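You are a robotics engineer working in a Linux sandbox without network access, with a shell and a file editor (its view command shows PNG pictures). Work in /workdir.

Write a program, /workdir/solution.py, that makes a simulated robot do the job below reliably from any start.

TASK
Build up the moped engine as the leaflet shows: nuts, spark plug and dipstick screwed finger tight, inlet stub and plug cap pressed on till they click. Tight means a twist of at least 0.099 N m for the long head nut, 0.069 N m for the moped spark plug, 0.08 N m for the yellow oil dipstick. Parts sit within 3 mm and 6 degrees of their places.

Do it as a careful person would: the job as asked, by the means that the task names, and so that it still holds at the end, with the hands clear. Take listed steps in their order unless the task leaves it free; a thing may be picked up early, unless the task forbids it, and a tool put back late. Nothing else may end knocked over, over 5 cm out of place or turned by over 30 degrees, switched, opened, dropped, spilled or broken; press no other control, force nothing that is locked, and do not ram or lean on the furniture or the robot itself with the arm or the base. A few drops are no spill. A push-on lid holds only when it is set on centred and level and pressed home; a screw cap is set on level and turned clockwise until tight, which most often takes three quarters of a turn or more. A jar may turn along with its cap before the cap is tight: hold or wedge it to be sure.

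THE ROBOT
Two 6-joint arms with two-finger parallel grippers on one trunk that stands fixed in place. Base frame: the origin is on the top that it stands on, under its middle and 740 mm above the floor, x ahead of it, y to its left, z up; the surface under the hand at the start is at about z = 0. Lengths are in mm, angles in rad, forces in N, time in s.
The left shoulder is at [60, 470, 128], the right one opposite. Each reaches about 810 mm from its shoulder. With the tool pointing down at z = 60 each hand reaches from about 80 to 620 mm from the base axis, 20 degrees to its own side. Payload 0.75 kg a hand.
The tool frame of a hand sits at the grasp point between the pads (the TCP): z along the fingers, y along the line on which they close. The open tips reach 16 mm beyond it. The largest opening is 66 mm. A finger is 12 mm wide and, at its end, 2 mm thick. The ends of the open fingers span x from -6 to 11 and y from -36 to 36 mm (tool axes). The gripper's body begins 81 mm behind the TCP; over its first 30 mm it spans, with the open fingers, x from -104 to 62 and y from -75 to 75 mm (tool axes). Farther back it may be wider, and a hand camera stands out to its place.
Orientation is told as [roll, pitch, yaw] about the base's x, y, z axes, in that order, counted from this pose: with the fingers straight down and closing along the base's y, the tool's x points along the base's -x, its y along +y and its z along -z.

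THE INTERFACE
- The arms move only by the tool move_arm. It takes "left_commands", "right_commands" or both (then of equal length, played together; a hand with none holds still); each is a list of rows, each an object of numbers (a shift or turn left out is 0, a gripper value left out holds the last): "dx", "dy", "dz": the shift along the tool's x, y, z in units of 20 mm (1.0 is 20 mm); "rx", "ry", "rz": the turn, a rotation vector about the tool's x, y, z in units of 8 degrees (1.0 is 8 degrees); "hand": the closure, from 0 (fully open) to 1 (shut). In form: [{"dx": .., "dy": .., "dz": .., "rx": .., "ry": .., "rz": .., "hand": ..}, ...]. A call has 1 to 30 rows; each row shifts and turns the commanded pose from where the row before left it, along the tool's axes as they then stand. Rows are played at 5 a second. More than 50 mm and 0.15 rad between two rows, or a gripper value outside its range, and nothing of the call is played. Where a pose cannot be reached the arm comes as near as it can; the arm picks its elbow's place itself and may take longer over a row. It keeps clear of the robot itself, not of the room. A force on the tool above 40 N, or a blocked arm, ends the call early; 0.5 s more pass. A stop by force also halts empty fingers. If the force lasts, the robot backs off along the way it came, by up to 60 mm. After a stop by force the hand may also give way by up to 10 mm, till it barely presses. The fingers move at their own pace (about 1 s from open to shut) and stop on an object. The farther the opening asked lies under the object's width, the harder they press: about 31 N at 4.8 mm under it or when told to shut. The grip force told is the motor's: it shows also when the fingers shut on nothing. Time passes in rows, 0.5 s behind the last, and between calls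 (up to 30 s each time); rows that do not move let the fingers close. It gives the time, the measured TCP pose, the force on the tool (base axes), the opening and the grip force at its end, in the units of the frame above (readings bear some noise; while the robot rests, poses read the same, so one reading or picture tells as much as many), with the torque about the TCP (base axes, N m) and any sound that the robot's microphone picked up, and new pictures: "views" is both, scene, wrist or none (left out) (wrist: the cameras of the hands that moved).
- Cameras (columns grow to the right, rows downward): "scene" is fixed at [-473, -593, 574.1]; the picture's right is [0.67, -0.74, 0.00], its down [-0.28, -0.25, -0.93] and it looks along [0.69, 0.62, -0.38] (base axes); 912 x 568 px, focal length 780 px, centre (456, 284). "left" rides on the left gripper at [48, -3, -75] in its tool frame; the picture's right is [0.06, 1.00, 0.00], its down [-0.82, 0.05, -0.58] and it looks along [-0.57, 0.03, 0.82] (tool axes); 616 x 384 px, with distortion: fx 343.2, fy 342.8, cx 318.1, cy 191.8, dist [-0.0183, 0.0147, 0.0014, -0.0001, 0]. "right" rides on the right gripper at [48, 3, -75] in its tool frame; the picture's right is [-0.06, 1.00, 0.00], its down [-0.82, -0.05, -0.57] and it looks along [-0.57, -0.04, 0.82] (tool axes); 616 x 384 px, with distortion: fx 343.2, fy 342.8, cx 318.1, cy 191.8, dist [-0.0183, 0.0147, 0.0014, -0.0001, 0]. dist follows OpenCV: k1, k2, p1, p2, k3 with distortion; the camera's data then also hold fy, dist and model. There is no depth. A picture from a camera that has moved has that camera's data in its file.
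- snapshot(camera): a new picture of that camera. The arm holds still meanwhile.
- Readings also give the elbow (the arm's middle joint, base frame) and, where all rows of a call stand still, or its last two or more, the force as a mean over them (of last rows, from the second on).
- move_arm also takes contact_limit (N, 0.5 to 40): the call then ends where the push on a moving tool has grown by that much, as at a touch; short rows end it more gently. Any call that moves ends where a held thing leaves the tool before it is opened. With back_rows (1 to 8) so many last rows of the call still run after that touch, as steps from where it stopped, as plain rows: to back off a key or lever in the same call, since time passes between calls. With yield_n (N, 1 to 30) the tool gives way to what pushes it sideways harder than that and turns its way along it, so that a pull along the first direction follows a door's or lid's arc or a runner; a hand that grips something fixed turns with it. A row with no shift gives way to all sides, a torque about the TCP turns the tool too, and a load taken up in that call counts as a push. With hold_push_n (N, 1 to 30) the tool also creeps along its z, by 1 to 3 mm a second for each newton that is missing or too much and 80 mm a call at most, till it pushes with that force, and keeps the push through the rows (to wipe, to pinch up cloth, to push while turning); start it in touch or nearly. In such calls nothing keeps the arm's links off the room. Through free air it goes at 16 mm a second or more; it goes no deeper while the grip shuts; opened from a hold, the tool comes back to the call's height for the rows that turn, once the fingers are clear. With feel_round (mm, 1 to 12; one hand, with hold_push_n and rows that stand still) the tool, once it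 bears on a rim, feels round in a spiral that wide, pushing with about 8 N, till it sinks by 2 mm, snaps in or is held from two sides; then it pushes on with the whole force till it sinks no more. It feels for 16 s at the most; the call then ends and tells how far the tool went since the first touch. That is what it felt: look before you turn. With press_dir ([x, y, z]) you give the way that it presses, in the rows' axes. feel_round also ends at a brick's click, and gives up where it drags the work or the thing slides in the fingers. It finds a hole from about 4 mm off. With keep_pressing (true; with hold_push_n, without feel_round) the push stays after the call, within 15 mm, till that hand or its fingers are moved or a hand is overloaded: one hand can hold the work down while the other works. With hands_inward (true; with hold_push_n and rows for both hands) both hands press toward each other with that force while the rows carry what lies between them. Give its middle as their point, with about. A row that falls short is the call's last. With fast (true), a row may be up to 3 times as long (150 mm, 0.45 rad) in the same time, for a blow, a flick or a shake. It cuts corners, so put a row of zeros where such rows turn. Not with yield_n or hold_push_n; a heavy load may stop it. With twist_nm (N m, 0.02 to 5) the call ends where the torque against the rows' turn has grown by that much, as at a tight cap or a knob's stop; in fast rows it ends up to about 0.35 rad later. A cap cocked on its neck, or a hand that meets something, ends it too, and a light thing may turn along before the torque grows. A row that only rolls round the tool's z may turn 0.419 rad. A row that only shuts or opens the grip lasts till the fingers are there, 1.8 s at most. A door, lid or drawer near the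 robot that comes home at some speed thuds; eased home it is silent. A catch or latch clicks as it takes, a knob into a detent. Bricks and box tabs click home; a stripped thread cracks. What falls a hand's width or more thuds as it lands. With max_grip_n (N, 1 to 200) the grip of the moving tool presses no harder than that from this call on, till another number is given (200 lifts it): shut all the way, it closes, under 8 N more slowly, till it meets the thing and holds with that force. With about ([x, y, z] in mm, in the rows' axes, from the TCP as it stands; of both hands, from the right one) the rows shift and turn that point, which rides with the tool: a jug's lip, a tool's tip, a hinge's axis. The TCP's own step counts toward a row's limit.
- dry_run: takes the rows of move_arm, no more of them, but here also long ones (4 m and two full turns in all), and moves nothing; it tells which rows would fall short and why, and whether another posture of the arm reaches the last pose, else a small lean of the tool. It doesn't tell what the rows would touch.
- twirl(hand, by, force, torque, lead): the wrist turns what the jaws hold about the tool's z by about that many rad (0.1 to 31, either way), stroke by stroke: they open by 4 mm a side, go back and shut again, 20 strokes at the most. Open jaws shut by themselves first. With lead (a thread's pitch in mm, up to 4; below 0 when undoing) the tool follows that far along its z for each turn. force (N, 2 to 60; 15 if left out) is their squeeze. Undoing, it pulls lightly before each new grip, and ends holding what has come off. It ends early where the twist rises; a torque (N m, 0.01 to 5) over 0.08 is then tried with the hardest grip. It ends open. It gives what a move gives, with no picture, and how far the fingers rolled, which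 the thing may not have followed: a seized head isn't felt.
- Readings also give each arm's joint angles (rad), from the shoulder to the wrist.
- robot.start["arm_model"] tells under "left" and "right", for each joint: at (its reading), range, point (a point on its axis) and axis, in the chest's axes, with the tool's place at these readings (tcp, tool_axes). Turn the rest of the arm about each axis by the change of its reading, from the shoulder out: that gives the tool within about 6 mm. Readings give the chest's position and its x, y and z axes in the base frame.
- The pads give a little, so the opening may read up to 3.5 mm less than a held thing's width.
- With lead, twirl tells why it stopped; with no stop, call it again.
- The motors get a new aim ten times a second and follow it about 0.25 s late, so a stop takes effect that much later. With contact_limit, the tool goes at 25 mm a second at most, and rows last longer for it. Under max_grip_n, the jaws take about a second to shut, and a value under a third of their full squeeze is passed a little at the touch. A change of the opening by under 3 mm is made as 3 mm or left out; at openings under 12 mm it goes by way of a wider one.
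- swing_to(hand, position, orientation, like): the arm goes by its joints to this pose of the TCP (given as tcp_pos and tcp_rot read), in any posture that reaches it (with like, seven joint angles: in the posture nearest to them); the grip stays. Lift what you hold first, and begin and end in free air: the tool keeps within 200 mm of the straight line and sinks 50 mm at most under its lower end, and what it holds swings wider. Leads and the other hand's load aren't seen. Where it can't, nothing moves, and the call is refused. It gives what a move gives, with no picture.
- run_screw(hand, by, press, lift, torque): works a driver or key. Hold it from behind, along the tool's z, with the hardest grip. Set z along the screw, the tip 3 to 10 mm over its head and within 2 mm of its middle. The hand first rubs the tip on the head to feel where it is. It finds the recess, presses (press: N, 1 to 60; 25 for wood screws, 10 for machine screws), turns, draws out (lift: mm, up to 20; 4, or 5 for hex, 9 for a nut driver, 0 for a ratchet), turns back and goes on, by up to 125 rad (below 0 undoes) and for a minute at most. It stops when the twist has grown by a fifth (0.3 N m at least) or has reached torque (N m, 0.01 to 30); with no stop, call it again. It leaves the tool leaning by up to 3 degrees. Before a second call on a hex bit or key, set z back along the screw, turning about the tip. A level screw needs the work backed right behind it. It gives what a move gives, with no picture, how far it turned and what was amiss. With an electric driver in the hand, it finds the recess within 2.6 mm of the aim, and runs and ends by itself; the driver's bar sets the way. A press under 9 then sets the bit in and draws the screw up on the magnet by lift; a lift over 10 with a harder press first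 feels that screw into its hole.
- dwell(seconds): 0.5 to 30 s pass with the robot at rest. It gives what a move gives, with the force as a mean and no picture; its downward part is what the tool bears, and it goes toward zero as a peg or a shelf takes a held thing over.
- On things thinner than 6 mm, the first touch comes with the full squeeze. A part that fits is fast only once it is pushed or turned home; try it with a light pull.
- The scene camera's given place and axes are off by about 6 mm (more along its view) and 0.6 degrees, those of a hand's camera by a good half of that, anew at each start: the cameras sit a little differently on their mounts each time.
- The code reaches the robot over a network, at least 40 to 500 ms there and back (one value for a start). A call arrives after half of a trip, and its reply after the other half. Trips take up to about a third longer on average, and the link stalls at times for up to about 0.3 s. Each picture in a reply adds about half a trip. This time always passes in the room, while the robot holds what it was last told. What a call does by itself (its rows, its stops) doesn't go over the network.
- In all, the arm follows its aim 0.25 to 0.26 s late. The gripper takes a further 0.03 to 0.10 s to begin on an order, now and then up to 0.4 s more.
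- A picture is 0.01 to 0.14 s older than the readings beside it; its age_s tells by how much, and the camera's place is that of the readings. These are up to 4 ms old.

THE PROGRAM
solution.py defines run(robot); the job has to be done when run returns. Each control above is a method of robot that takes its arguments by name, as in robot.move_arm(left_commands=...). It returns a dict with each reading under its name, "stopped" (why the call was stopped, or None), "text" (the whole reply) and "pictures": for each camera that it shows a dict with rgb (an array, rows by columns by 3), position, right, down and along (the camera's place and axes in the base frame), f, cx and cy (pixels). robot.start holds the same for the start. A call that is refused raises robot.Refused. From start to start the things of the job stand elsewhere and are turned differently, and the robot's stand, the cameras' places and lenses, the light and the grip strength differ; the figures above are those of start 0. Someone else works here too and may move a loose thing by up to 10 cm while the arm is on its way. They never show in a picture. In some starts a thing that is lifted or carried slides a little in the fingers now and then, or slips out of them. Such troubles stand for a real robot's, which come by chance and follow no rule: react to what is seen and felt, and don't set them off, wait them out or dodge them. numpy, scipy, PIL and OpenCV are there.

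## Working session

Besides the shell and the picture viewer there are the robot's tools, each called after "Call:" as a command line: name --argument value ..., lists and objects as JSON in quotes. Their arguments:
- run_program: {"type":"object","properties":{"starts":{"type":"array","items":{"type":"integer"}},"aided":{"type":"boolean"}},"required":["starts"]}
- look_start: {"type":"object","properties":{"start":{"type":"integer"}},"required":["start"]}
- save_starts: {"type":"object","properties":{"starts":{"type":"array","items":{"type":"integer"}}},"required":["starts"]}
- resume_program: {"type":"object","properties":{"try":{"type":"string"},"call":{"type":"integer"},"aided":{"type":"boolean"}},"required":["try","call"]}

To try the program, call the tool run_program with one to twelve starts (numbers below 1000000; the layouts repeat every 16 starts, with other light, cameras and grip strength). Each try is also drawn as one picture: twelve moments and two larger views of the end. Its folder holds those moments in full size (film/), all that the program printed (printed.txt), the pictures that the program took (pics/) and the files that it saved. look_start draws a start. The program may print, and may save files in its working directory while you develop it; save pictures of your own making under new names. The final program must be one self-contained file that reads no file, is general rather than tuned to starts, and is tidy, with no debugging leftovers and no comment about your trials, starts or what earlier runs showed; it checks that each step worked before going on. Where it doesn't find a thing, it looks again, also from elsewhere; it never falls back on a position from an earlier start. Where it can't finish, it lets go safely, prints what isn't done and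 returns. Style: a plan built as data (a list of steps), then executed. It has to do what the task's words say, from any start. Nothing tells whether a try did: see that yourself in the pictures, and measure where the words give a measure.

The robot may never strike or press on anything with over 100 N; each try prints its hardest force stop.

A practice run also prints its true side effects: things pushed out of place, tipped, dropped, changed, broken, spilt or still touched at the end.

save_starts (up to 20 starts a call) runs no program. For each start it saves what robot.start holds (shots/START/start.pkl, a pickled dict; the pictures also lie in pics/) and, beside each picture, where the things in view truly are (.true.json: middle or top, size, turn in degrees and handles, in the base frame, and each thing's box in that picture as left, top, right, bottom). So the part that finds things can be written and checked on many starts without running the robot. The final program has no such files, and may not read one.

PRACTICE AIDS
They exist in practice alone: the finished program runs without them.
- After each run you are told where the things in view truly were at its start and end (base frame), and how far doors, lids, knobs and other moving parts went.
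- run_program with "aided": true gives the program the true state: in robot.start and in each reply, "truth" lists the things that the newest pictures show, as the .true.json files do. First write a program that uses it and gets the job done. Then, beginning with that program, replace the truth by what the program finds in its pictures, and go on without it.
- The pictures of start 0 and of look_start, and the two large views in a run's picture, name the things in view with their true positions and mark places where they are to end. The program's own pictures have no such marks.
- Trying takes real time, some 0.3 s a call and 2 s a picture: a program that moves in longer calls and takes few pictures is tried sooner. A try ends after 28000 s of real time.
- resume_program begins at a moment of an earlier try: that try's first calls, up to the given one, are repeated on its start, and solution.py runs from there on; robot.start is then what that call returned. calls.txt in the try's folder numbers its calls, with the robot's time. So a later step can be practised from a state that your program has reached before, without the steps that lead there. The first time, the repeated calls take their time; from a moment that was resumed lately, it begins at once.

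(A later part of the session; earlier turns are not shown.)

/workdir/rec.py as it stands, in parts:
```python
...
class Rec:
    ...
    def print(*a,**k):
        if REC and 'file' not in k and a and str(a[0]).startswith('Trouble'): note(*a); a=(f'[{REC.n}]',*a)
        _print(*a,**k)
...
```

View /workdir/runs/052_start69/film.png

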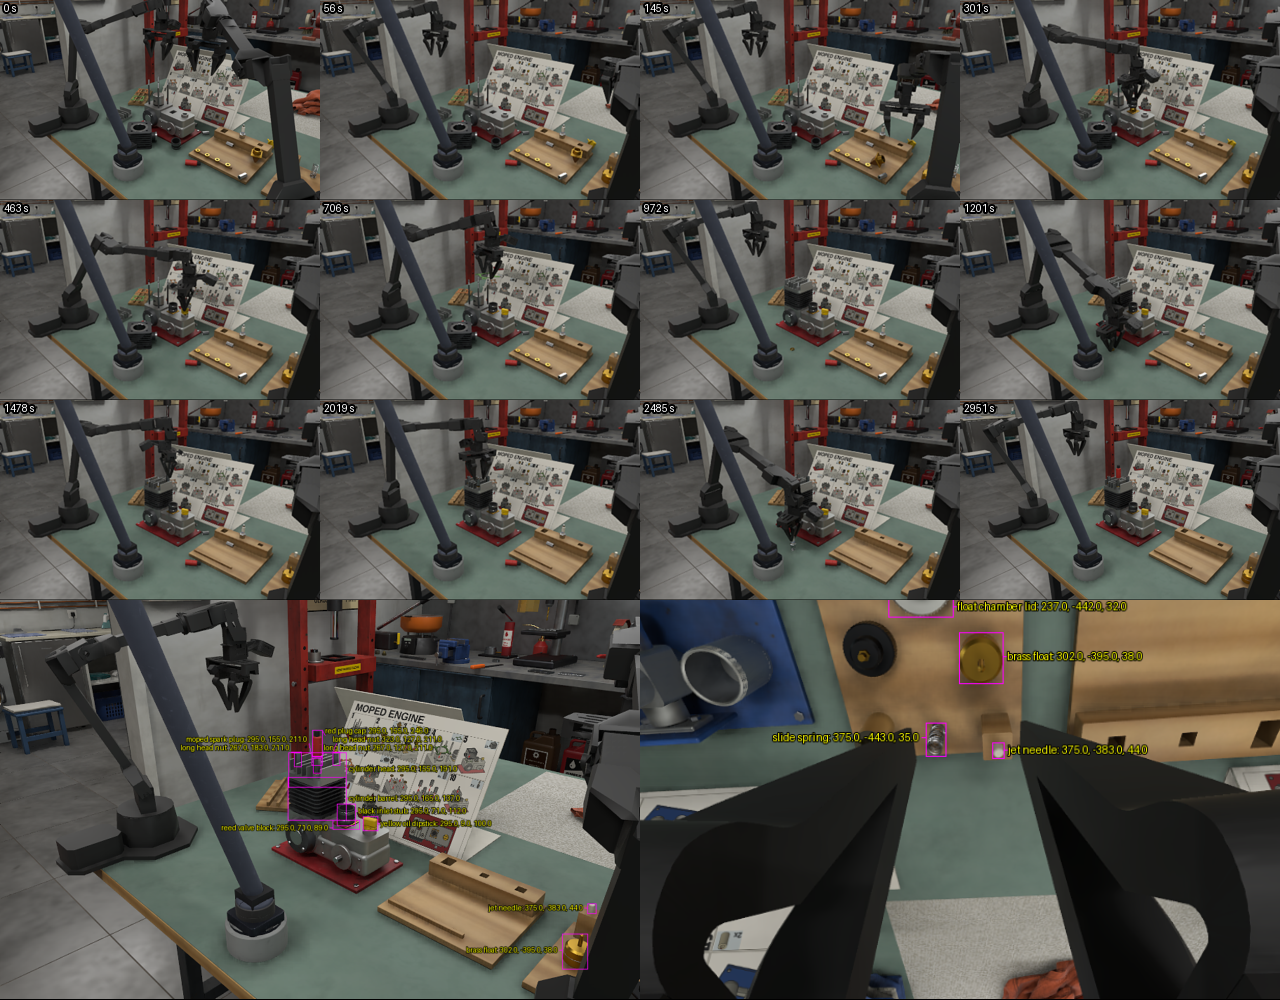

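```bash
cd /workdir; tail -5 runs/052_start66/calls.txt | cut -c1-200; cat > endv.py <<'EOF'
import sys,glob,cv2,numpy as np
rows=[]
for d in sys.argv[1:]:
    fs=sorted(glob.glob(f'runs/{d}/pics/*.png')+glob.glob(f'runs/{d}/pics/*.jpg'),key=lambda f:int(f.split('/')[-1].split('_')[0]))
    print(d,len(fs),[f.split('/')[-1] for f in fs[-3:]])
    ims=[cv2.putText((255*(cv2.imread(f)[::-1,::-1]/255.)**.7).astype(np.uint8).copy(),d,(5,20),0,.6,(0,255,255),2) for f in fs[-2:]]
    rows.append(np.hstack(ims))
cv2.imwrite('/tmp/m.png',np.vstack(rows))
EOF
python3 endv.py 052_start66 052_start67 052_start68 052_start69
```

```text
1442 2964.4 s move_arm
1443 2964.9 s dry_run
1444 2968.9 s move_arm
1445 2969.6 s dry_run
1446 2975.3 s move_arm
052_start66 313 ['1493_left.png', '1514_left.png', '1516_left.png']
052_start67 322 ['1529_left.png', '1549_left.png', '1551_left.png']
052_start68 361 ['1565_left.png', '1576_left.png', '1578_left.png']
052_start69 326 ['1478_left.png', '1501_left.png', '1503_left.png']
```

View /tmp/m.png

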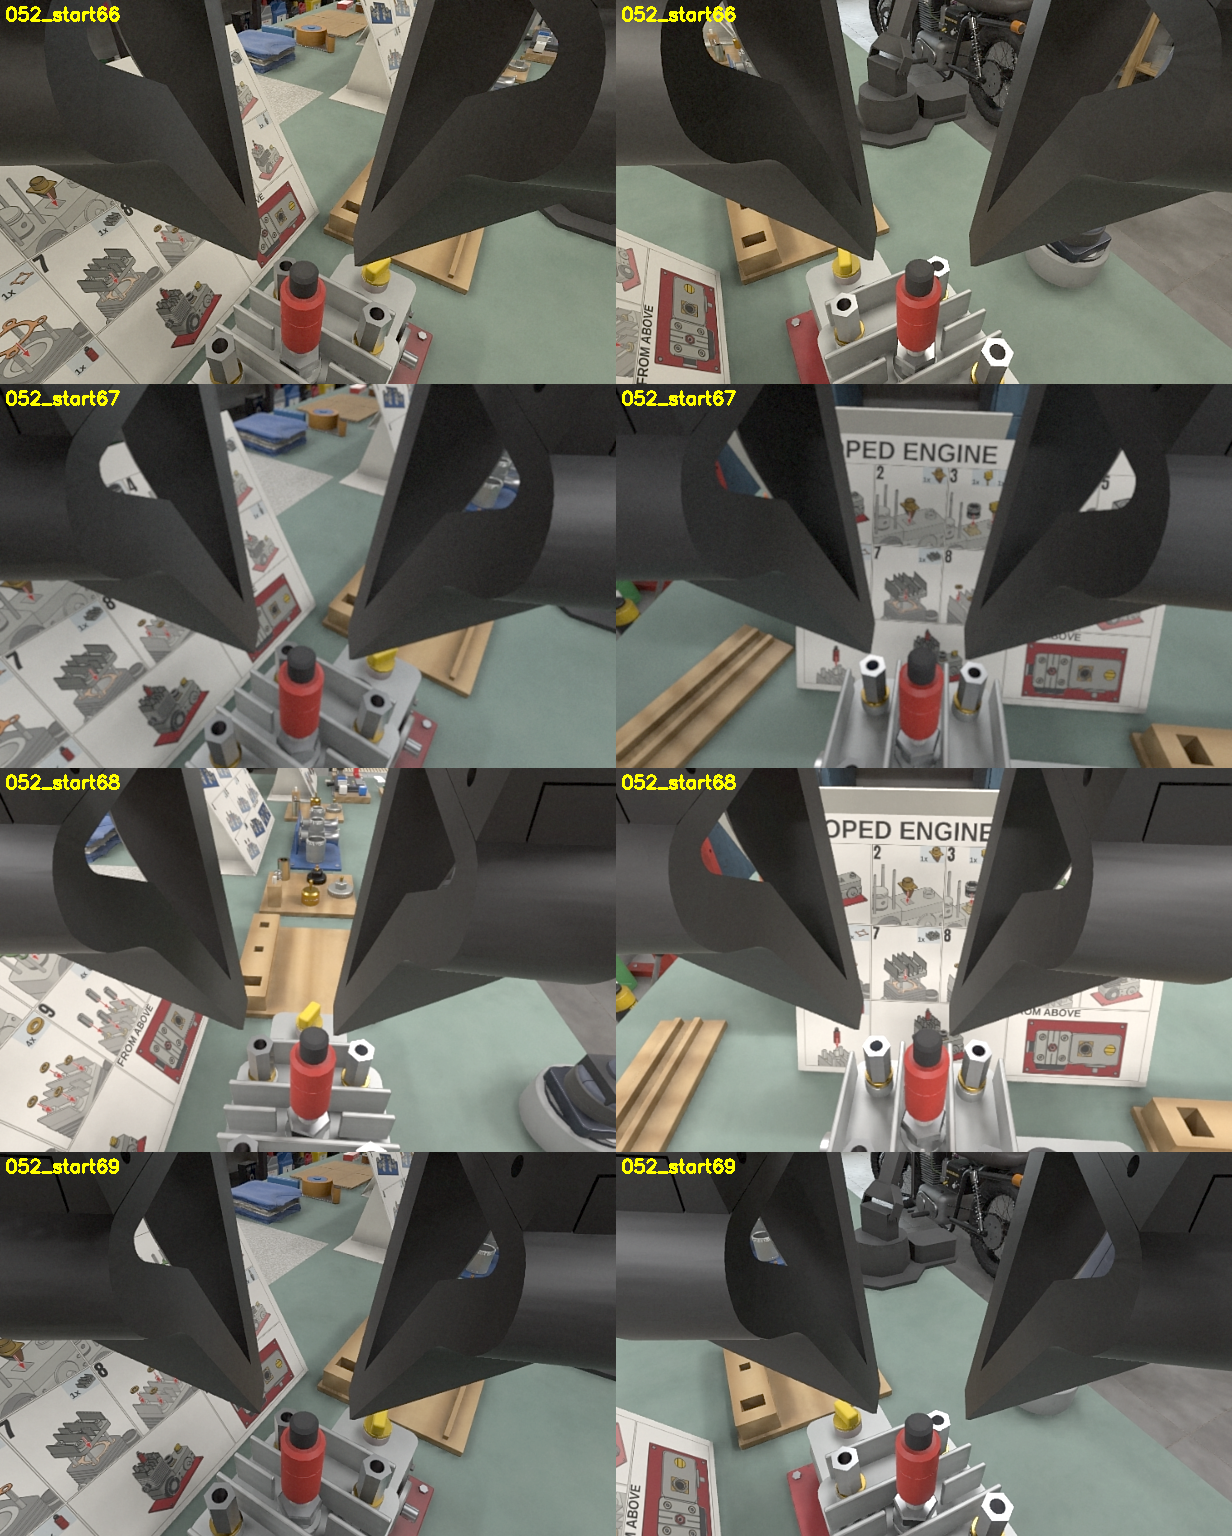

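Call:
run_program --starts '[70,71,72,73,74,75]'

```text
start 70: the program ran to its end; ended at 3116 s after 1373 calls; force stops 0; side effects: none; picture: runs/053_start70/film.png
truly, at the start (base frame, mm): green base gasket middle [262.0, 397.0, 25.0], turned -86.0 degrees; cylinder barrel middle [69.0, 216.0, 35.0], turned -73.0 degrees; copper head gasket middle [371.0, 404.0, 25.0], turned -86.0 degrees; cylinder head middle [321.0, 259.0, 18.0], turned -104.0 degrees; thick head washer middle [222.0, -161.0, 22.0], turned -90.0 degrees; thick head washer middle [222.0, -201.0, 22.0], turned -90.0 degrees; thick head washer middle [222.0, -241.0, 22.0], turned -90.0 degrees; thick head washer middle [222.0, -281.0, 22.0], turned -90.0 degrees; reed valve block middle [136.0, -132.0, 23.0], turned -122.0 degrees; long head nut middle [265.0, -110.0, 7.0], turned -141.0 degrees; long head nut middle [316.0, -93.0, 7.0], turned -50.0 degrees; long head nut middle [480.0, -177.0, 7.0], turned -157.0 degrees; long head nut middle [465.0, -229.0, 7.0], turned -92.0 degrees; black inlet stub middle [358.0, -94.0, 16.0], turned -101.0 degrees; yellow oil dipstick middle [334.0, -348.0, 26.0], turned -91.0 degrees; moped spark plug middle [378.0, -249.0, 64.0], turned -90.0 degrees
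truly, at the end (base frame, mm): cylinder barrel middle [295.0, 115.0, 137.0], turned -90.0 degrees; cylinder head middle [295.0, 106.0, 191.0], turned -90.0 degrees; thick head washer middle [323.0, 77.0, 196.0], turned -95.0 degrees; thick head washer middle [267.0, 77.0, 196.0], turned -93.0 degrees; thick head washer middle [323.0, 133.0, 196.0], turned -92.0 degrees; reed valve block middle [295.0, 21.0, 89.0], turned -90.0 degrees; long head nut middle [323.0, 133.0, 211.0], turned -74.0 degrees; long head nut middle [267.0, 133.0, 211.0], turned 1.0 degrees; long head nut middle [267.0, 77.0, 211.0], turned -25.0 degrees; long head nut middle [323.0, 77.0, 211.0], turned -9.0 degrees; black inlet stub middle [295.0, 21.0, 112.0], turned -112.0 degrees; yellow oil dipstick middle [295.0, -41.0, 100.0], turned -129.0 degrees; moped spark plug middle [295.0, 106.0, 211.0], turned -45.0 degrees; red plug cap middle [295.0, 106.0, 246.0], turned -92.0 degrees; jet needle middle [375.0, -433.0, 44.0], turned -90.0 degrees; brass float middle [302.0, -445.0, 38.0], turned -90.0 degrees
Trouble: the fingers missed the inlet stub.
Trouble: the dipstick is not where it was.
The engine is built up.

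start 71: the program ran to its end; ended at 2670 s after 1365 calls; force stops 0; side effects: none; picture: runs/053_start71/film.png
truly, at the start (base frame, mm): green base gasket middle [208.0, 564.0, 25.0], turned -105.0 degrees; cylinder barrel middle [347.0, 392.0, 35.0], turned -7.0 degrees; copper head gasket middle [314.0, 536.0, 25.0], turned -105.0 degrees; cylinder head middle [169.0, 280.0, 18.0], turned 74.0 degrees; thick head washer middle [205.0, -61.0, 22.0], turned -89.0 degrees; thick head washer middle [206.0, -101.0, 22.0], turned -89.0 degrees; thick head washer middle [207.0, -141.0, 22.0], turned -89.0 degrees; thick head washer middle [207.0, -181.0, 22.0], turned -89.0 degrees; reed valve block middle [391.0, 144.0, 23.0], turned -51.0 degrees; long head nut middle [129.0, 61.0, 7.0], turned 43.0 degrees; long head nut middle [313.0, -171.0, 19.0], turned 20.0 degrees; long head nut middle [312.0, -132.0, 19.0], turned 114.0 degrees; long head nut middle [25.0, 122.0, 7.0], turned -130.0 degrees; black inlet stub middle [139.0, -247.0, 16.0], turned 110.0 degrees; yellow oil dipstick middle [421.0, -258.0, 14.0], turned 150.0 degrees; moped spark plug middle [363.0, -145.0, 64.0], turned -89.0 degrees
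truly, at the end (base frame, mm): cylinder barrel middle [295.0, 215.0, 137.0], turned -90.0 degrees; cylinder head middle [294.0, 206.0, 191.0], turned -90.0 degrees; thick head washer middle [323.0, 177.0, 196.0], turned -98.0 degrees; thick head washer middle [323.0, 233.0, 196.0], turned -92.0 degrees; reed valve block middle [295.0, 121.0, 89.0], turned -90.0 degrees; long head nut middle [323.0, 177.0, 211.0], turned -9.0 degrees; long head nut middle [267.0, 233.0, 211.0], turned 1.0 degrees; long head nut middle [267.0, 177.0, 211.0], turned -91.0 degrees; long head nut middle [323.0, 233.0, 211.0], turned -117.0 degrees; black inlet stub middle [295.0, 121.0, 112.0], turned 113.0 degrees; yellow oil dipstick middle [295.0, 59.0, 100.0], turned -173.0 degrees; moped spark plug middle [294.0, 206.0, 211.0], turned -30.0 degrees; red plug cap middle [294.0, 205.0, 246.0], turned -17.0 degrees; float chamber lid middle [237.0, -392.0, 32.0], turned -90.0 degrees; black carburettor top middle [290.0, -445.0, 32.0], turned -90.0 degrees; brass float middle [302.0, -345.0, 38.0], turned -90.0 degrees
The engine is built up.

start 72: the program ran to its end; ended at 2922 s after 1445 calls; force stops 0; side effects: none; picture: runs/053_start72/film.png
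truly, at the start (base frame, mm): green base gasket middle [232.0, 424.0, 25.0], turned -71.0 degrees; cylinder barrel middle [209.0, 246.0, 35.0], turned 122.0 degrees; copper head gasket middle [336.0, 459.0, 25.0], turned -71.0 degrees; cylinder head middle [367.0, 277.0, 18.0], turned -96.0 degrees; thick head washer middle [225.0, -152.0, 22.0], turned -90.0 degrees; thick head washer middle [225.0, -192.0, 22.0], turned -90.0 degrees; thick head washer middle [225.0, -232.0, 22.0], turned -90.0 degrees; thick head washer middle [225.0, -272.0, 22.0], turned -90.0 degrees; reed valve block middle [387.0, 41.0, 23.0], turned -62.0 degrees; long head nut middle [405.0, -15.0, 7.0], turned -118.0 degrees; long head nut middle [263.0, -234.0, 19.0], turned -100.0 degrees; long head nut middle [44.0, -222.0, 7.0], turned 144.0 degrees; long head nut middle [456.0, -385.0, 7.0], turned 36.0 degrees; black inlet stub middle [170.0, -207.0, 16.0], turned 175.0 degrees; yellow oil dipstick middle [393.0, -65.0, 14.0], turned -172.0 degrees; red plug cap middle [424.0, -325.0, 10.0], turned 89.0 degrees
truly, at the end (base frame, mm): cylinder barrel middle [295.0, 115.0, 137.0], turned -90.0 degrees; cylinder head middle [295.0, 105.0, 191.0], turned -91.0 degrees; thick head washer middle [323.0, 77.0, 196.0], turned -93.0 degrees; thick head washer middle [323.0, 133.0, 196.0], turned 81.0 degrees; reed valve block middle [295.0, 21.0, 89.0], turned 90.0 degrees; long head nut middle [323.0, 133.0, 211.0], turned -73.0 degrees; long head nut middle [267.0, 77.0, 211.0], turned -82.0 degrees; long head nut middle [323.0, 77.0, 211.0], turned -12.0 degrees; long head nut middle [267.0, 133.0, 211.0], turned -2.0 degrees; black inlet stub middle [295.0, 21.0, 112.0],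 turned -151.0 degrees; yellow oil dipstick middle [295.0, -41.0, 100.0], turned 62.0 degrees; moped spark plug middle [295.0, 105.0, 211.0], turned -45.0 degrees; red plug cap middle [295.0, 105.0, 246.0], turned -97.0 degrees; jet needle middle [375.0, -433.0, 44.0], turned -90.0 degrees; brass float middle [302.0, -445.0, 38.0], turned -90.0 degrees; float chamber lid middle [237.0, -492.0, 32.0], turned -90.0 degrees
Trouble: the fingers missed the dipstick.
Trouble: the copper head gasket does not go in.
The engine is built up.

start 73: the program ran to its end; ended at 2726 s after 1385 calls; force stops 0; side effects: none; picture: runs/053_start73/film.png
truly, at the start (base frame, mm): green base gasket middle [304.0, 525.0, 25.0], turned -97.0 degrees; cylinder barrel middle [70.0, 163.0, 35.0], turned -14.0 degrees; copper head gasket middle [414.0, 512.0, 25.0], turned -97.0 degrees; cylinder head middle [324.0, 382.0, 18.0], turned -100.0 degrees; thick head washer middle [225.0, -52.0, 22.0], turned -90.0 degrees; thick head washer middle [225.0, -92.0, 22.0], turned -90.0 degrees; thick head washer middle [225.0, -132.0, 22.0], turned -90.0 degrees; thick head washer middle [225.0, -172.0, 22.0], turned -90.0 degrees; reed valve block middle [190.0, 92.0, 19.0], turned 172.0 degrees; long head nut middle [329.0, -42.0, 19.0], turned 51.0 degrees; long head nut middle [101.0, -134.0, 7.0], turned 19.0 degrees; long head nut middle [343.0, 7.0, 7.0], turned -86.0 degrees; long head nut middle [382.0, -16.0, 12.0], turned 96.0 degrees; black inlet stub middle [167.0, -62.0, 16.0], turned 127.0 degrees; yellow oil dipstick middle [464.0, -193.0, 14.0], turned 39.0 degrees; moped spark plug middle [381.0, -140.0, 64.0], turned -90.0 degrees
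truly, at the end (base frame, mm): cylinder barrel middle [295.0, 215.0, 137.0], turned -90.0 degrees; cylinder head middle [295.0, 205.0, 191.0], turned -91.0 degrees; thick head washer middle [323.0, 177.0, 196.0], turned -102.0 degrees; thick head washer middle [267.0, 233.0, 196.0], turned -95.0 degrees; thick head washer middle [267.0, 177.0, 196.0], turned -96.0 degrees; reed valve block middle [295.0, 121.0, 89.0], turned 90.0 degrees; long head nut middle [267.0, 233.0, 211.0], turned -51.0 degrees; long head nut middle [323.0, 177.0, 211.0], turned -56.0 degrees; long head nut middle [267.0, 177.0, 211.0], turned -80.0 degrees; long head nut middle [323.0, 233.0, 211.0], turned 2.0 degrees; black inlet stub middle [295.0, 121.0, 112.0], turned 134.0 degrees; yellow oil dipstick middle [295.0, 59.0, 100.0], turned -61.0 degrees; moped spark plug middle [295.0, 205.0, 211.0], turned -30.0 degrees; red plug cap middle [295.0, 205.0, 246.0], turned 150.0 degrees; float chamber lid middle [237.0, -392.0, 32.0], turned -90.0 degrees; black carburettor top middle [290.0, -445.0, 32.0], turned -90.0 degrees
Trouble: the inlet stub sits askew in the fingers.
Trouble: the dipstick sits askew in the fingers.
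Trouble: the green base gasket slipped out of the fingers.
The engine is built up.

start 74: the program ran to its end; ended at 3496 s after 1798 calls; force stops 0; side effects: none; picture: runs/053_start74/film.png
truly, at the start (base frame, mm): green base gasket middle [323.0, 455.0, 25.0], turned -99.0 degrees; cylinder barrel middle [125.0, 165.0, 35.0], turned 146.0 degrees; copper head gasket middle [432.0, 438.0, 25.0], turned -99.0 degrees; cylinder head middle [279.0, 267.0, 18.0], turned -110.0 degrees; thick head washer middle [225.0, -152.0, 22.0], turned -90.0 degrees; thick head washer middle [225.0, -192.0, 22.0], turned -90.0 degrees; thick head washer middle [225.0, -232.0, 22.0], turned -90.0 degrees; thick head washer middle [225.0, -272.0, 22.0], turned -90.0 degrees; reed valve block middle [455.0, -338.0, 23.0], turned -53.0 degrees; long head nut middle [147.0, -6.0, 7.0], turned 144.0 degrees; long head nut middle [303.0, -122.0, 14.0], turned 93.0 degrees; long head nut middle [399.0, -98.0, 7.0], turned 46.0 degrees; black inlet stub middle [163.0, -85.0, 16.0], turned -145.0 degrees; yellow oil dipstick middle [326.0, -293.0, 26.0], turned 46.0 degrees; moped spark plug middle [381.0, -240.0, 64.0], turned -90.0 degrees; red plug cap middle [399.0, -51.0, 10.0], turned 70.0 degrees
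truly, at the end (base frame, mm): cylinder barrel middle [295.0, 115.0, 137.0], turned -90.0 degrees; cylinder head middle [295.0, 105.0, 191.0], turned -90.0 degrees; thick head washer middle [267.0, 77.0, 196.0], turned -93.0 degrees; thick head washer middle [268.0, 133.0, 196.0], turned -96.0 degrees; thick head washer middle [323.0, 77.0, 196.0], turned -93.0 degrees; reed valve block middle [295.0, 21.0, 89.0], turned 90.0 degrees; long head nut middle [323.0, 133.0, 211.0], turned -47.0 degrees; long head nut middle [323.0, 77.0, 211.0], turned -130.0 degrees; long head nut middle [267.0, 77.0, 211.0], turned -20.0 degrees; long head nut middle [267.0, 133.0, 211.0], turned 1.0 degrees; black inlet stub middle [295.0, 21.0, 112.0], turned 44.0 degrees; yellow oil dipstick middle [295.0, -41.0, 100.0], turned 48.0 degrees; moped spark plug middle [295.0, 105.0, 211.0], turned -10.0 degrees; red plug cap middle [295.0, 105.0, 246.0], turned -34.0 degrees; jet needle middle [375.0, -433.0, 44.0], turned -90.0 degrees; brass float middle [302.0, -445.0, 38.0], turned -90.0 degrees
Trouble: the inlet stub sits askew in the fingers.
Trouble: the inlet stub sits askew in the fingers.
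Trouble: the dipstick is not where it was.
Trouble: the dipstick is not where it was.
Trouble: the dipstick is not where it was.
Trouble: the head nut sits askew in the fingers.
Trouble: the head nut is not where it was.
Trouble: the head nut does not go in.
Trouble: the head nut is not where it was.
Trouble: the head nut does not get into the right hand.
Trouble: the plug cap is not where it was.
The engine is built up.

start 75: the program ran to its end; ended at 2873 s after 1468 calls; force stops 0; side effects: none; picture: runs/053_start75/film.png
truly, at the start (base frame, mm): green base gasket middle [293.0, 399.0, 25.0], turned -83.0 degrees; cylinder barrel middle [149.0, 62.0, 35.0], turned -174.0 degrees; copper head gasket middle [402.0, 412.0, 25.0], turned -83.0 degrees; cylinder head middle [356.0, 255.0, 18.0], turned 82.0 degrees; thick head washer middle [230.0, -148.0, 22.0], turned -88.0 degrees; thick head washer middle [231.0, -188.0, 22.0], turned -88.0 degrees; thick head washer middle [232.0, -228.0, 22.0], turned -88.0 degrees; thick head washer middle [233.0, -268.0, 22.0], turned -88.0 degrees; reed valve block middle [382.0, -75.0, 23.0], turned -173.0 degrees; long head nut middle [120.0, -124.0, 7.0], turned -134.0 degrees; long head nut middle [173.0, -37.0, 7.0], turned -1.0 degrees; long head nut middle [522.0, -351.0, 7.0], turned -65.0 degrees; black inlet stub middle [323.0, -235.0, 28.0], turned -139.0 degrees; yellow oil dipstick middle [476.0, -300.0, 14.0], turned -2.0 degrees; moped spark plug middle [388.0, -231.0, 64.0], turned -88.0 degrees; red plug cap middle [172.0, -272.0, 10.0], turned -136.0 degrees
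truly, at the end (base frame, mm): cylinder barrel middle [295.0, 115.0, 137.0], turned -90.0 degrees; cylinder head middle [296.0, 105.0, 191.0], turned 90.0 degrees; thick head washer middle [323.0, 77.0, 196.0], turned -111.0 degrees; thick head washer middle [267.0, 133.0, 196.0], turned -71.0 degrees; thick head washer middle [267.0, 77.0, 196.0], turned -112.0 degrees; reed valve block middle [295.0, 21.0, 89.0], turned -90.0 degrees; long head nut middle [267.0, 77.0, 211.0], turned -78.0 degrees; long head nut middle [323.0, 77.0, 211.0], turned -74.0 degrees; long head nut middle [267.0, 133.0, 211.0], turned -59.0 degrees; black inlet stub middle [295.0, 21.0, 112.0], turned 77.0 degrees; yellow oil dipstick middle [295.0, -41.0, 100.0], turned 59.0 degrees; moped spark plug middle [296.0, 105.0, 211.0], turned -15.0 degrees; red plug cap middle [296.0, 105.0, 246.0], turned 78.0 degrees; jet needle middle [375.0, -433.0, 44.0], turned -90.0 degrees; brass float middle [302.0, -445.0, 38.0], turned -90.0 degrees; float chamber lid middle [237.0, -492.0, 32.0], turned -90.0 degrees
Trouble: the dipstick is not where it was.
Trouble: the copper head gasket does not go in.
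Trouble: the head nut does not go in.
The engine is built up.
```

```bash
cd /workdir; cat > endv.py <<'EOF'
import sys,glob,cv2,numpy as np
ims=[]
for d in sys.argv[1:]:
    fs=sorted(glob.glob(f'runs/{d}/pics/*.png'),key=lambda f:int(f.split('/')[-1].split('_')[0]))
    ims+=[cv2.putText((255*(cv2.imread(f)[::-1,::-1][184:,150:470]/255.)**.7).astype(np.uint8).copy(),d,(5,20),0,.6,(0,255,255),2) for f in fs[-2:]]
cv2.imwrite('/tmp/m.png',np.vstack([np.hstack(ims[i:i+4]) for i in range(0,len(ims),4)]))
EOF
python3 endv.py 053_start70 053_start71 053_start72 053_start73 053_start74 053_start75; cmp solution.py runs/053_start75/solution.py && cmp solution.py runs/052_start66/solution.py && echo same; grep -n "open(\|pickle\|truth\|imwrite\|print(\|sleep" solution.py | cut -c1-150; grep -n -i "trial\|earlier run\|start [0-9]" solution.py | head; grep -n "def screw" -B1 -A62 solution.py | cut -c1-140; grep -n "^PLAN" -B12 -A18 solution.py | cut -c1-140
```

```text
same
2392:        print(f"Trouble: {trouble}.")
2442:    print("Not done: " + ", ".join(step.kind.name for step in left) + "." if left else "The engine is built up.")
2244-
2245:def screw(arm, step, part):
2246-    """Turns the part down stroke by stroke, and tells whether it got tight."""
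2247-    waist, corners, notch, seat = arm.grip.waist, step.kind.shape.corners, 2 * np.pi / step.kind.turns, part.seat
2248-    widest = 2 * norm(corners[corners[:, 2] > waist.z, :2], axis=1).max()
2249-    height = np.clip(height_over(seat, arm), 0, step.drop + 1)
2250-
2251-    def on_axis():
2252-        return frame(apply(seat, Z * (max(height, 0) + 2 + waist.z + TIP)), -seat[:3, 2], arm.tool[:3, 0])
2253-
2254-    def grip_anew(back, off=0.0):
2255-        arm.go(arm.tool, free=False)
2256-        arm.release()
2257-        arm.set_fingers(widest + (20 if back else 9))
2258-        if back:
2259-            arm.go(shift(z=2) @ on_axis(), free=False)
2260-            arm.roll(-back)
2261-        arm.go(on_axis() @ shift(-off))
2262-        arm.set_fingers(0)
2263-        if not waist.width - 5 < arm.width < widest + 4:
2264-            raise Trouble(f"the {step.kind.name} is not between the fingers")
2265-
2266-    def tighten():
2267-        """Turns on in small steps, through the rising twist, until the part is hard down or the fingers slip."""
2268-        twists = []
2269-        for _ in range(2):
2270-            grip_anew(notch * (arm.q[5] > 2.3), PAD)
2271-            for _ in range(11):
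2272-                arm.roll(0.04, off=PAD)
2273-                twists.append(arm.wrench[5] - WRIST_FRICTION)
2274-                if twists[-1] > HARD_DOWN:
2275-                    return True
2276-            if np.mean(sorted(twists)[-4:]) < 0.8 * step.twist:
2277-                return False
2278-        return np.mean(sorted(twists)[-6:]) > 1.3 * step.twist
2279-
2280-    while height > -2.5 * step.pitch:
2281-        angle = 2.85 - arm.q[5]
2282-        advance = step.pitch * angle / (2 * np.pi)
2283-        arm.go(arm.tool, push=-3 * Z)
2284-        start = arm.q[5]
2285-        stopped = arm.roll(angle, advance, twist_nm=0.8 * step.twist)["stopped"]
2286-        height -= max(advance * (arm.q[5] - start) / angle, 0.3)
2287-        if (stopped or arm.wrench[5] - WRIST_FRICTION > step.twist) and tighten():
2288-            return True
2289-        grip_anew((arm.q[5] + 2.85) // notch * notch)
2290-    return False
2291-
2292-
2293-FIXINGS = {"press": press, "screw": screw}
2294-
2295-
2296-def sits(bench, step, part):
2297-    """Looks at a part that was lowered to its seat, notes where it is, and tells whether it sits there."""
2298-    kind, seat, arm = step.kind, part.seat, part.fitter
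2299-    part.T = seated = seat if step.fixing == "lay" else frame(seat[:3, 3], seat[:3, 2], part.T[:3, 0])
2300-    part.lost, needed = False, CREDIBLE * (0.8 if part.guided else 1.5)
2301-    views, screens = bench.inspect(arm, part), screens_of(bench.others(part))
2302-
2303-    def look_for(starts, spread):
2304-        return best_fit(kind, [fit(kind.shape, T, views, spread, 6.0, screens) for T in starts], views, screens)
2305-
2306-    turns = np.arange(0, 2 * np.pi / kind.turns - 0.01, 0.35) if step.fixing == "screw" else [0]
2307-    starts = [seated @ shift(z=z) @ turn(Z, spin) for z in (0, 3.5, 7) for spin in turns]
1-"""Builds up the moped engine as its leaflet shows.
2-
3-The hand cameras first look over the bench; that calibrates both arms and finds the things by their shapes.
4:PLAN lists the parts in the leaflet's order. Each is looked at from near by, picked up, lined up with its guide,
5-then laid on, pressed home or screwed tight, and at last looked at again before the next one is begun.
6-"""
7-from copy import copy
8-from functools import cached_property, lru_cache
9-from itertools import islice, product
10-
11-import cv2
12-import numpy as np
13-from scipy.sparse import coo_matrix
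14-from scipy.sparse.csgraph import connected_components
15-from scipy.spatial import ConvexHull
16-from scipy.spatial.transform import Rotation
17-
18-cv2.setNumThreads(1)
19-
20-# ---------------------------------------------------------------- geometry
21-# Poses are 4 x 4 matrices; lengths are in mm and angles in rad.
22-
--
1465-    """One part to be mounted, with its underside at this place of the engine's frame.
1466-
1467-    It meets its guide, the thing that it is lined up with, at the height entry above that place, and is lowered
1468-    to the height drop. There it is let go, pressed home, or screwed down to a twist on a thread of this pitch.
1469-    """
1470-
1471-    def __init__(self, kind, place, entry, drop=0.0, guide=ENGINE, fixing="lay", pitch=0.0, twist=0.0):
1472-        self.kind, self.seat, self.entry, self.drop, self.guide = kind, pose(place), entry, drop, guide
1473-        self.fixing, self.pitch, self.twist = fixing, pitch, twist
1474-        self.turns = kind.turns if fixing == "lay" and kind.turns else 24
1475-
1476-
1477:PLAN = [
1478-    Step(REED, (0, POCKET, 66), entry=24),
1479-    Step(STUB, (0, POCKET, 96), entry=15, guide=REED, fixing="press"),
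1480-    Step(DIPSTICK, (0, FILLER, 75), entry=26, drop=5, fixing="screw", pitch=1.5, twist=0.08),
1481-    Step(BASE_GASKET, (0, 0, 100), entry=110, drop=28),
1482-    Step(BARREL, (0, 0, 102), entry=108),
1483-    Step(HEAD_GASKET, (0, 0, 172), entry=38, drop=4),
1484-    Step(HEAD, (0, 0, 174), entry=36),
1485-    *(Step(WASHER, (x, y, 195), entry=15, drop=3) for x, y in STUDS),
1486-    *(Step(NUT, (x, y, 198), entry=12, drop=6, fixing="screw", pitch=1.0, twist=0.099) for x, y in STUDS),
1487-    Step(PLUG, (0, 0, 178), entry=11, drop=5, guide=HEAD, fixing="screw", pitch=1.25, twist=0.069),
1488-    Step(CAP, (0, 0, 220), entry=16, guide=PLUG, fixing="press"),
1489-]
1490-
1491-
1492-# ------------------------------------------------------ choosing how to move
1493-
1494-HOVER = 8.0
1495-STANDOFF = 32.0
```

View /tmp/m.png

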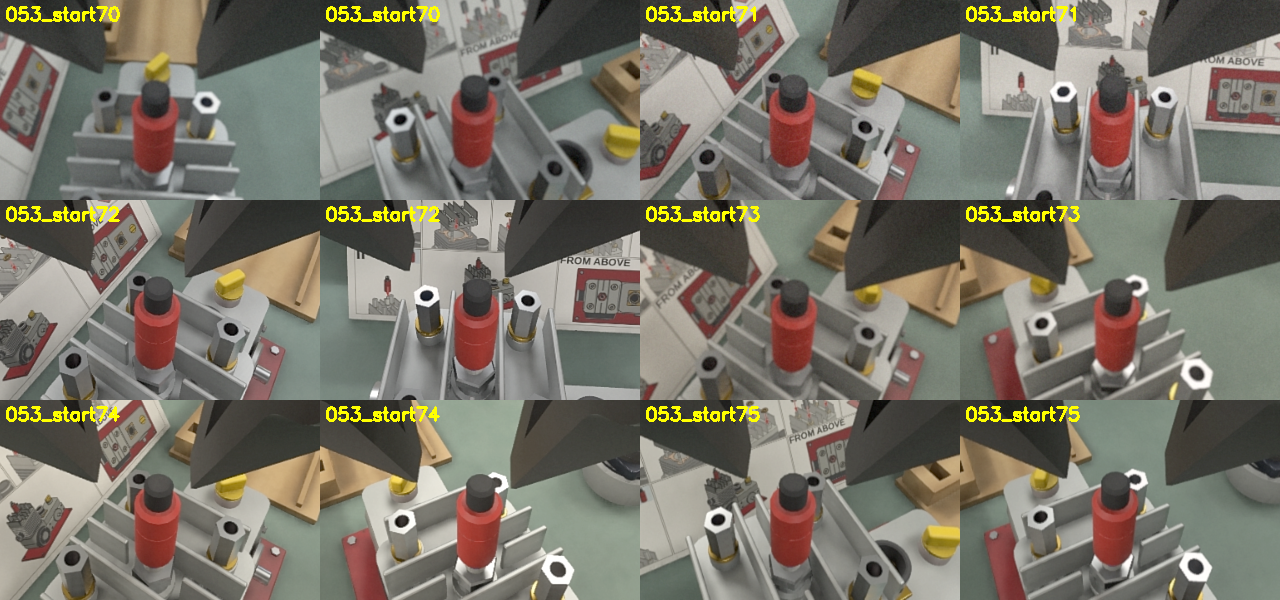

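View /workdir/runs/053_start74/film.png

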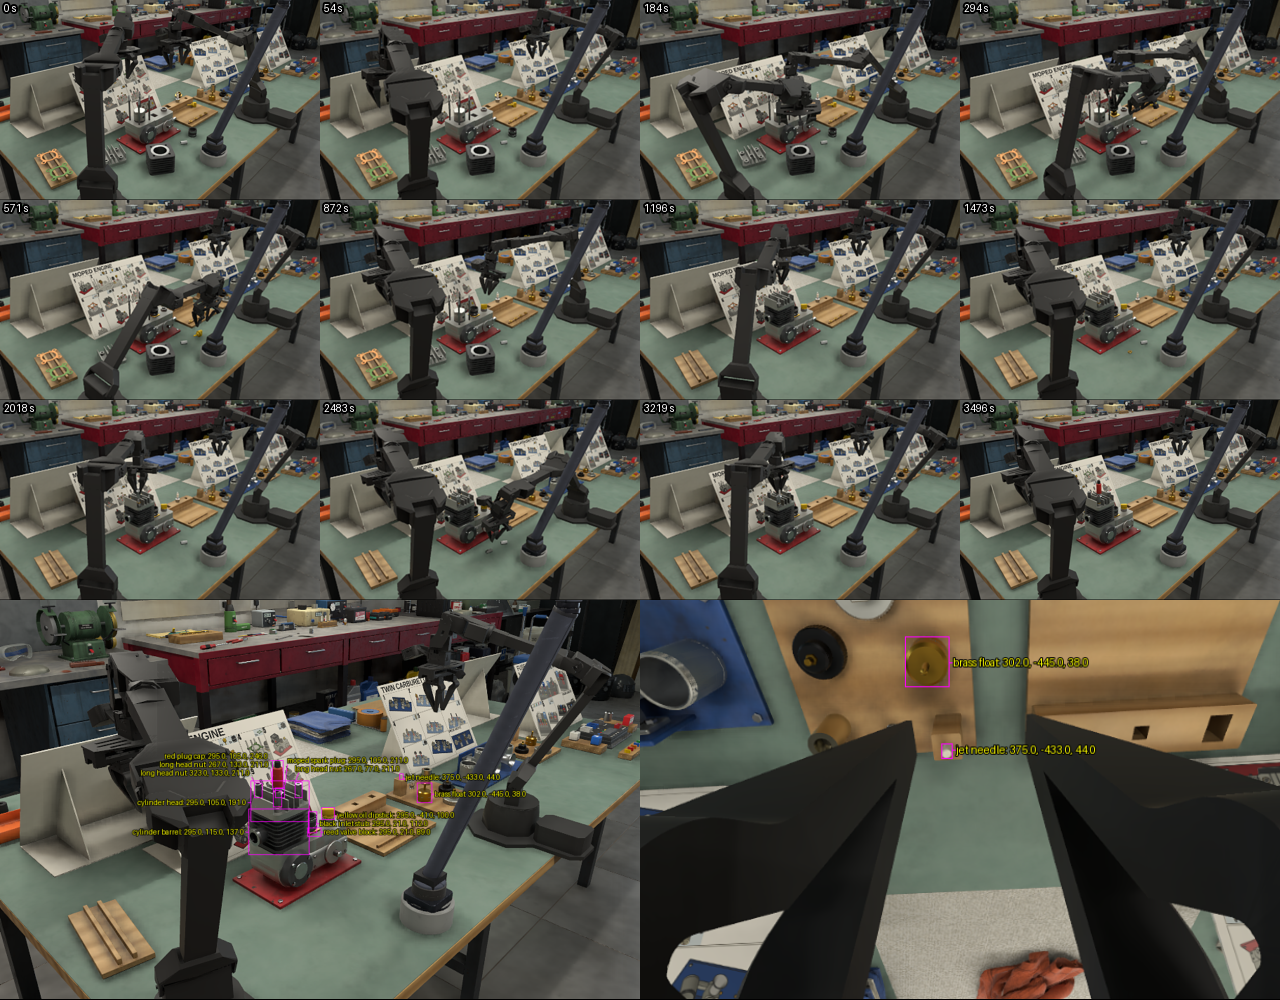

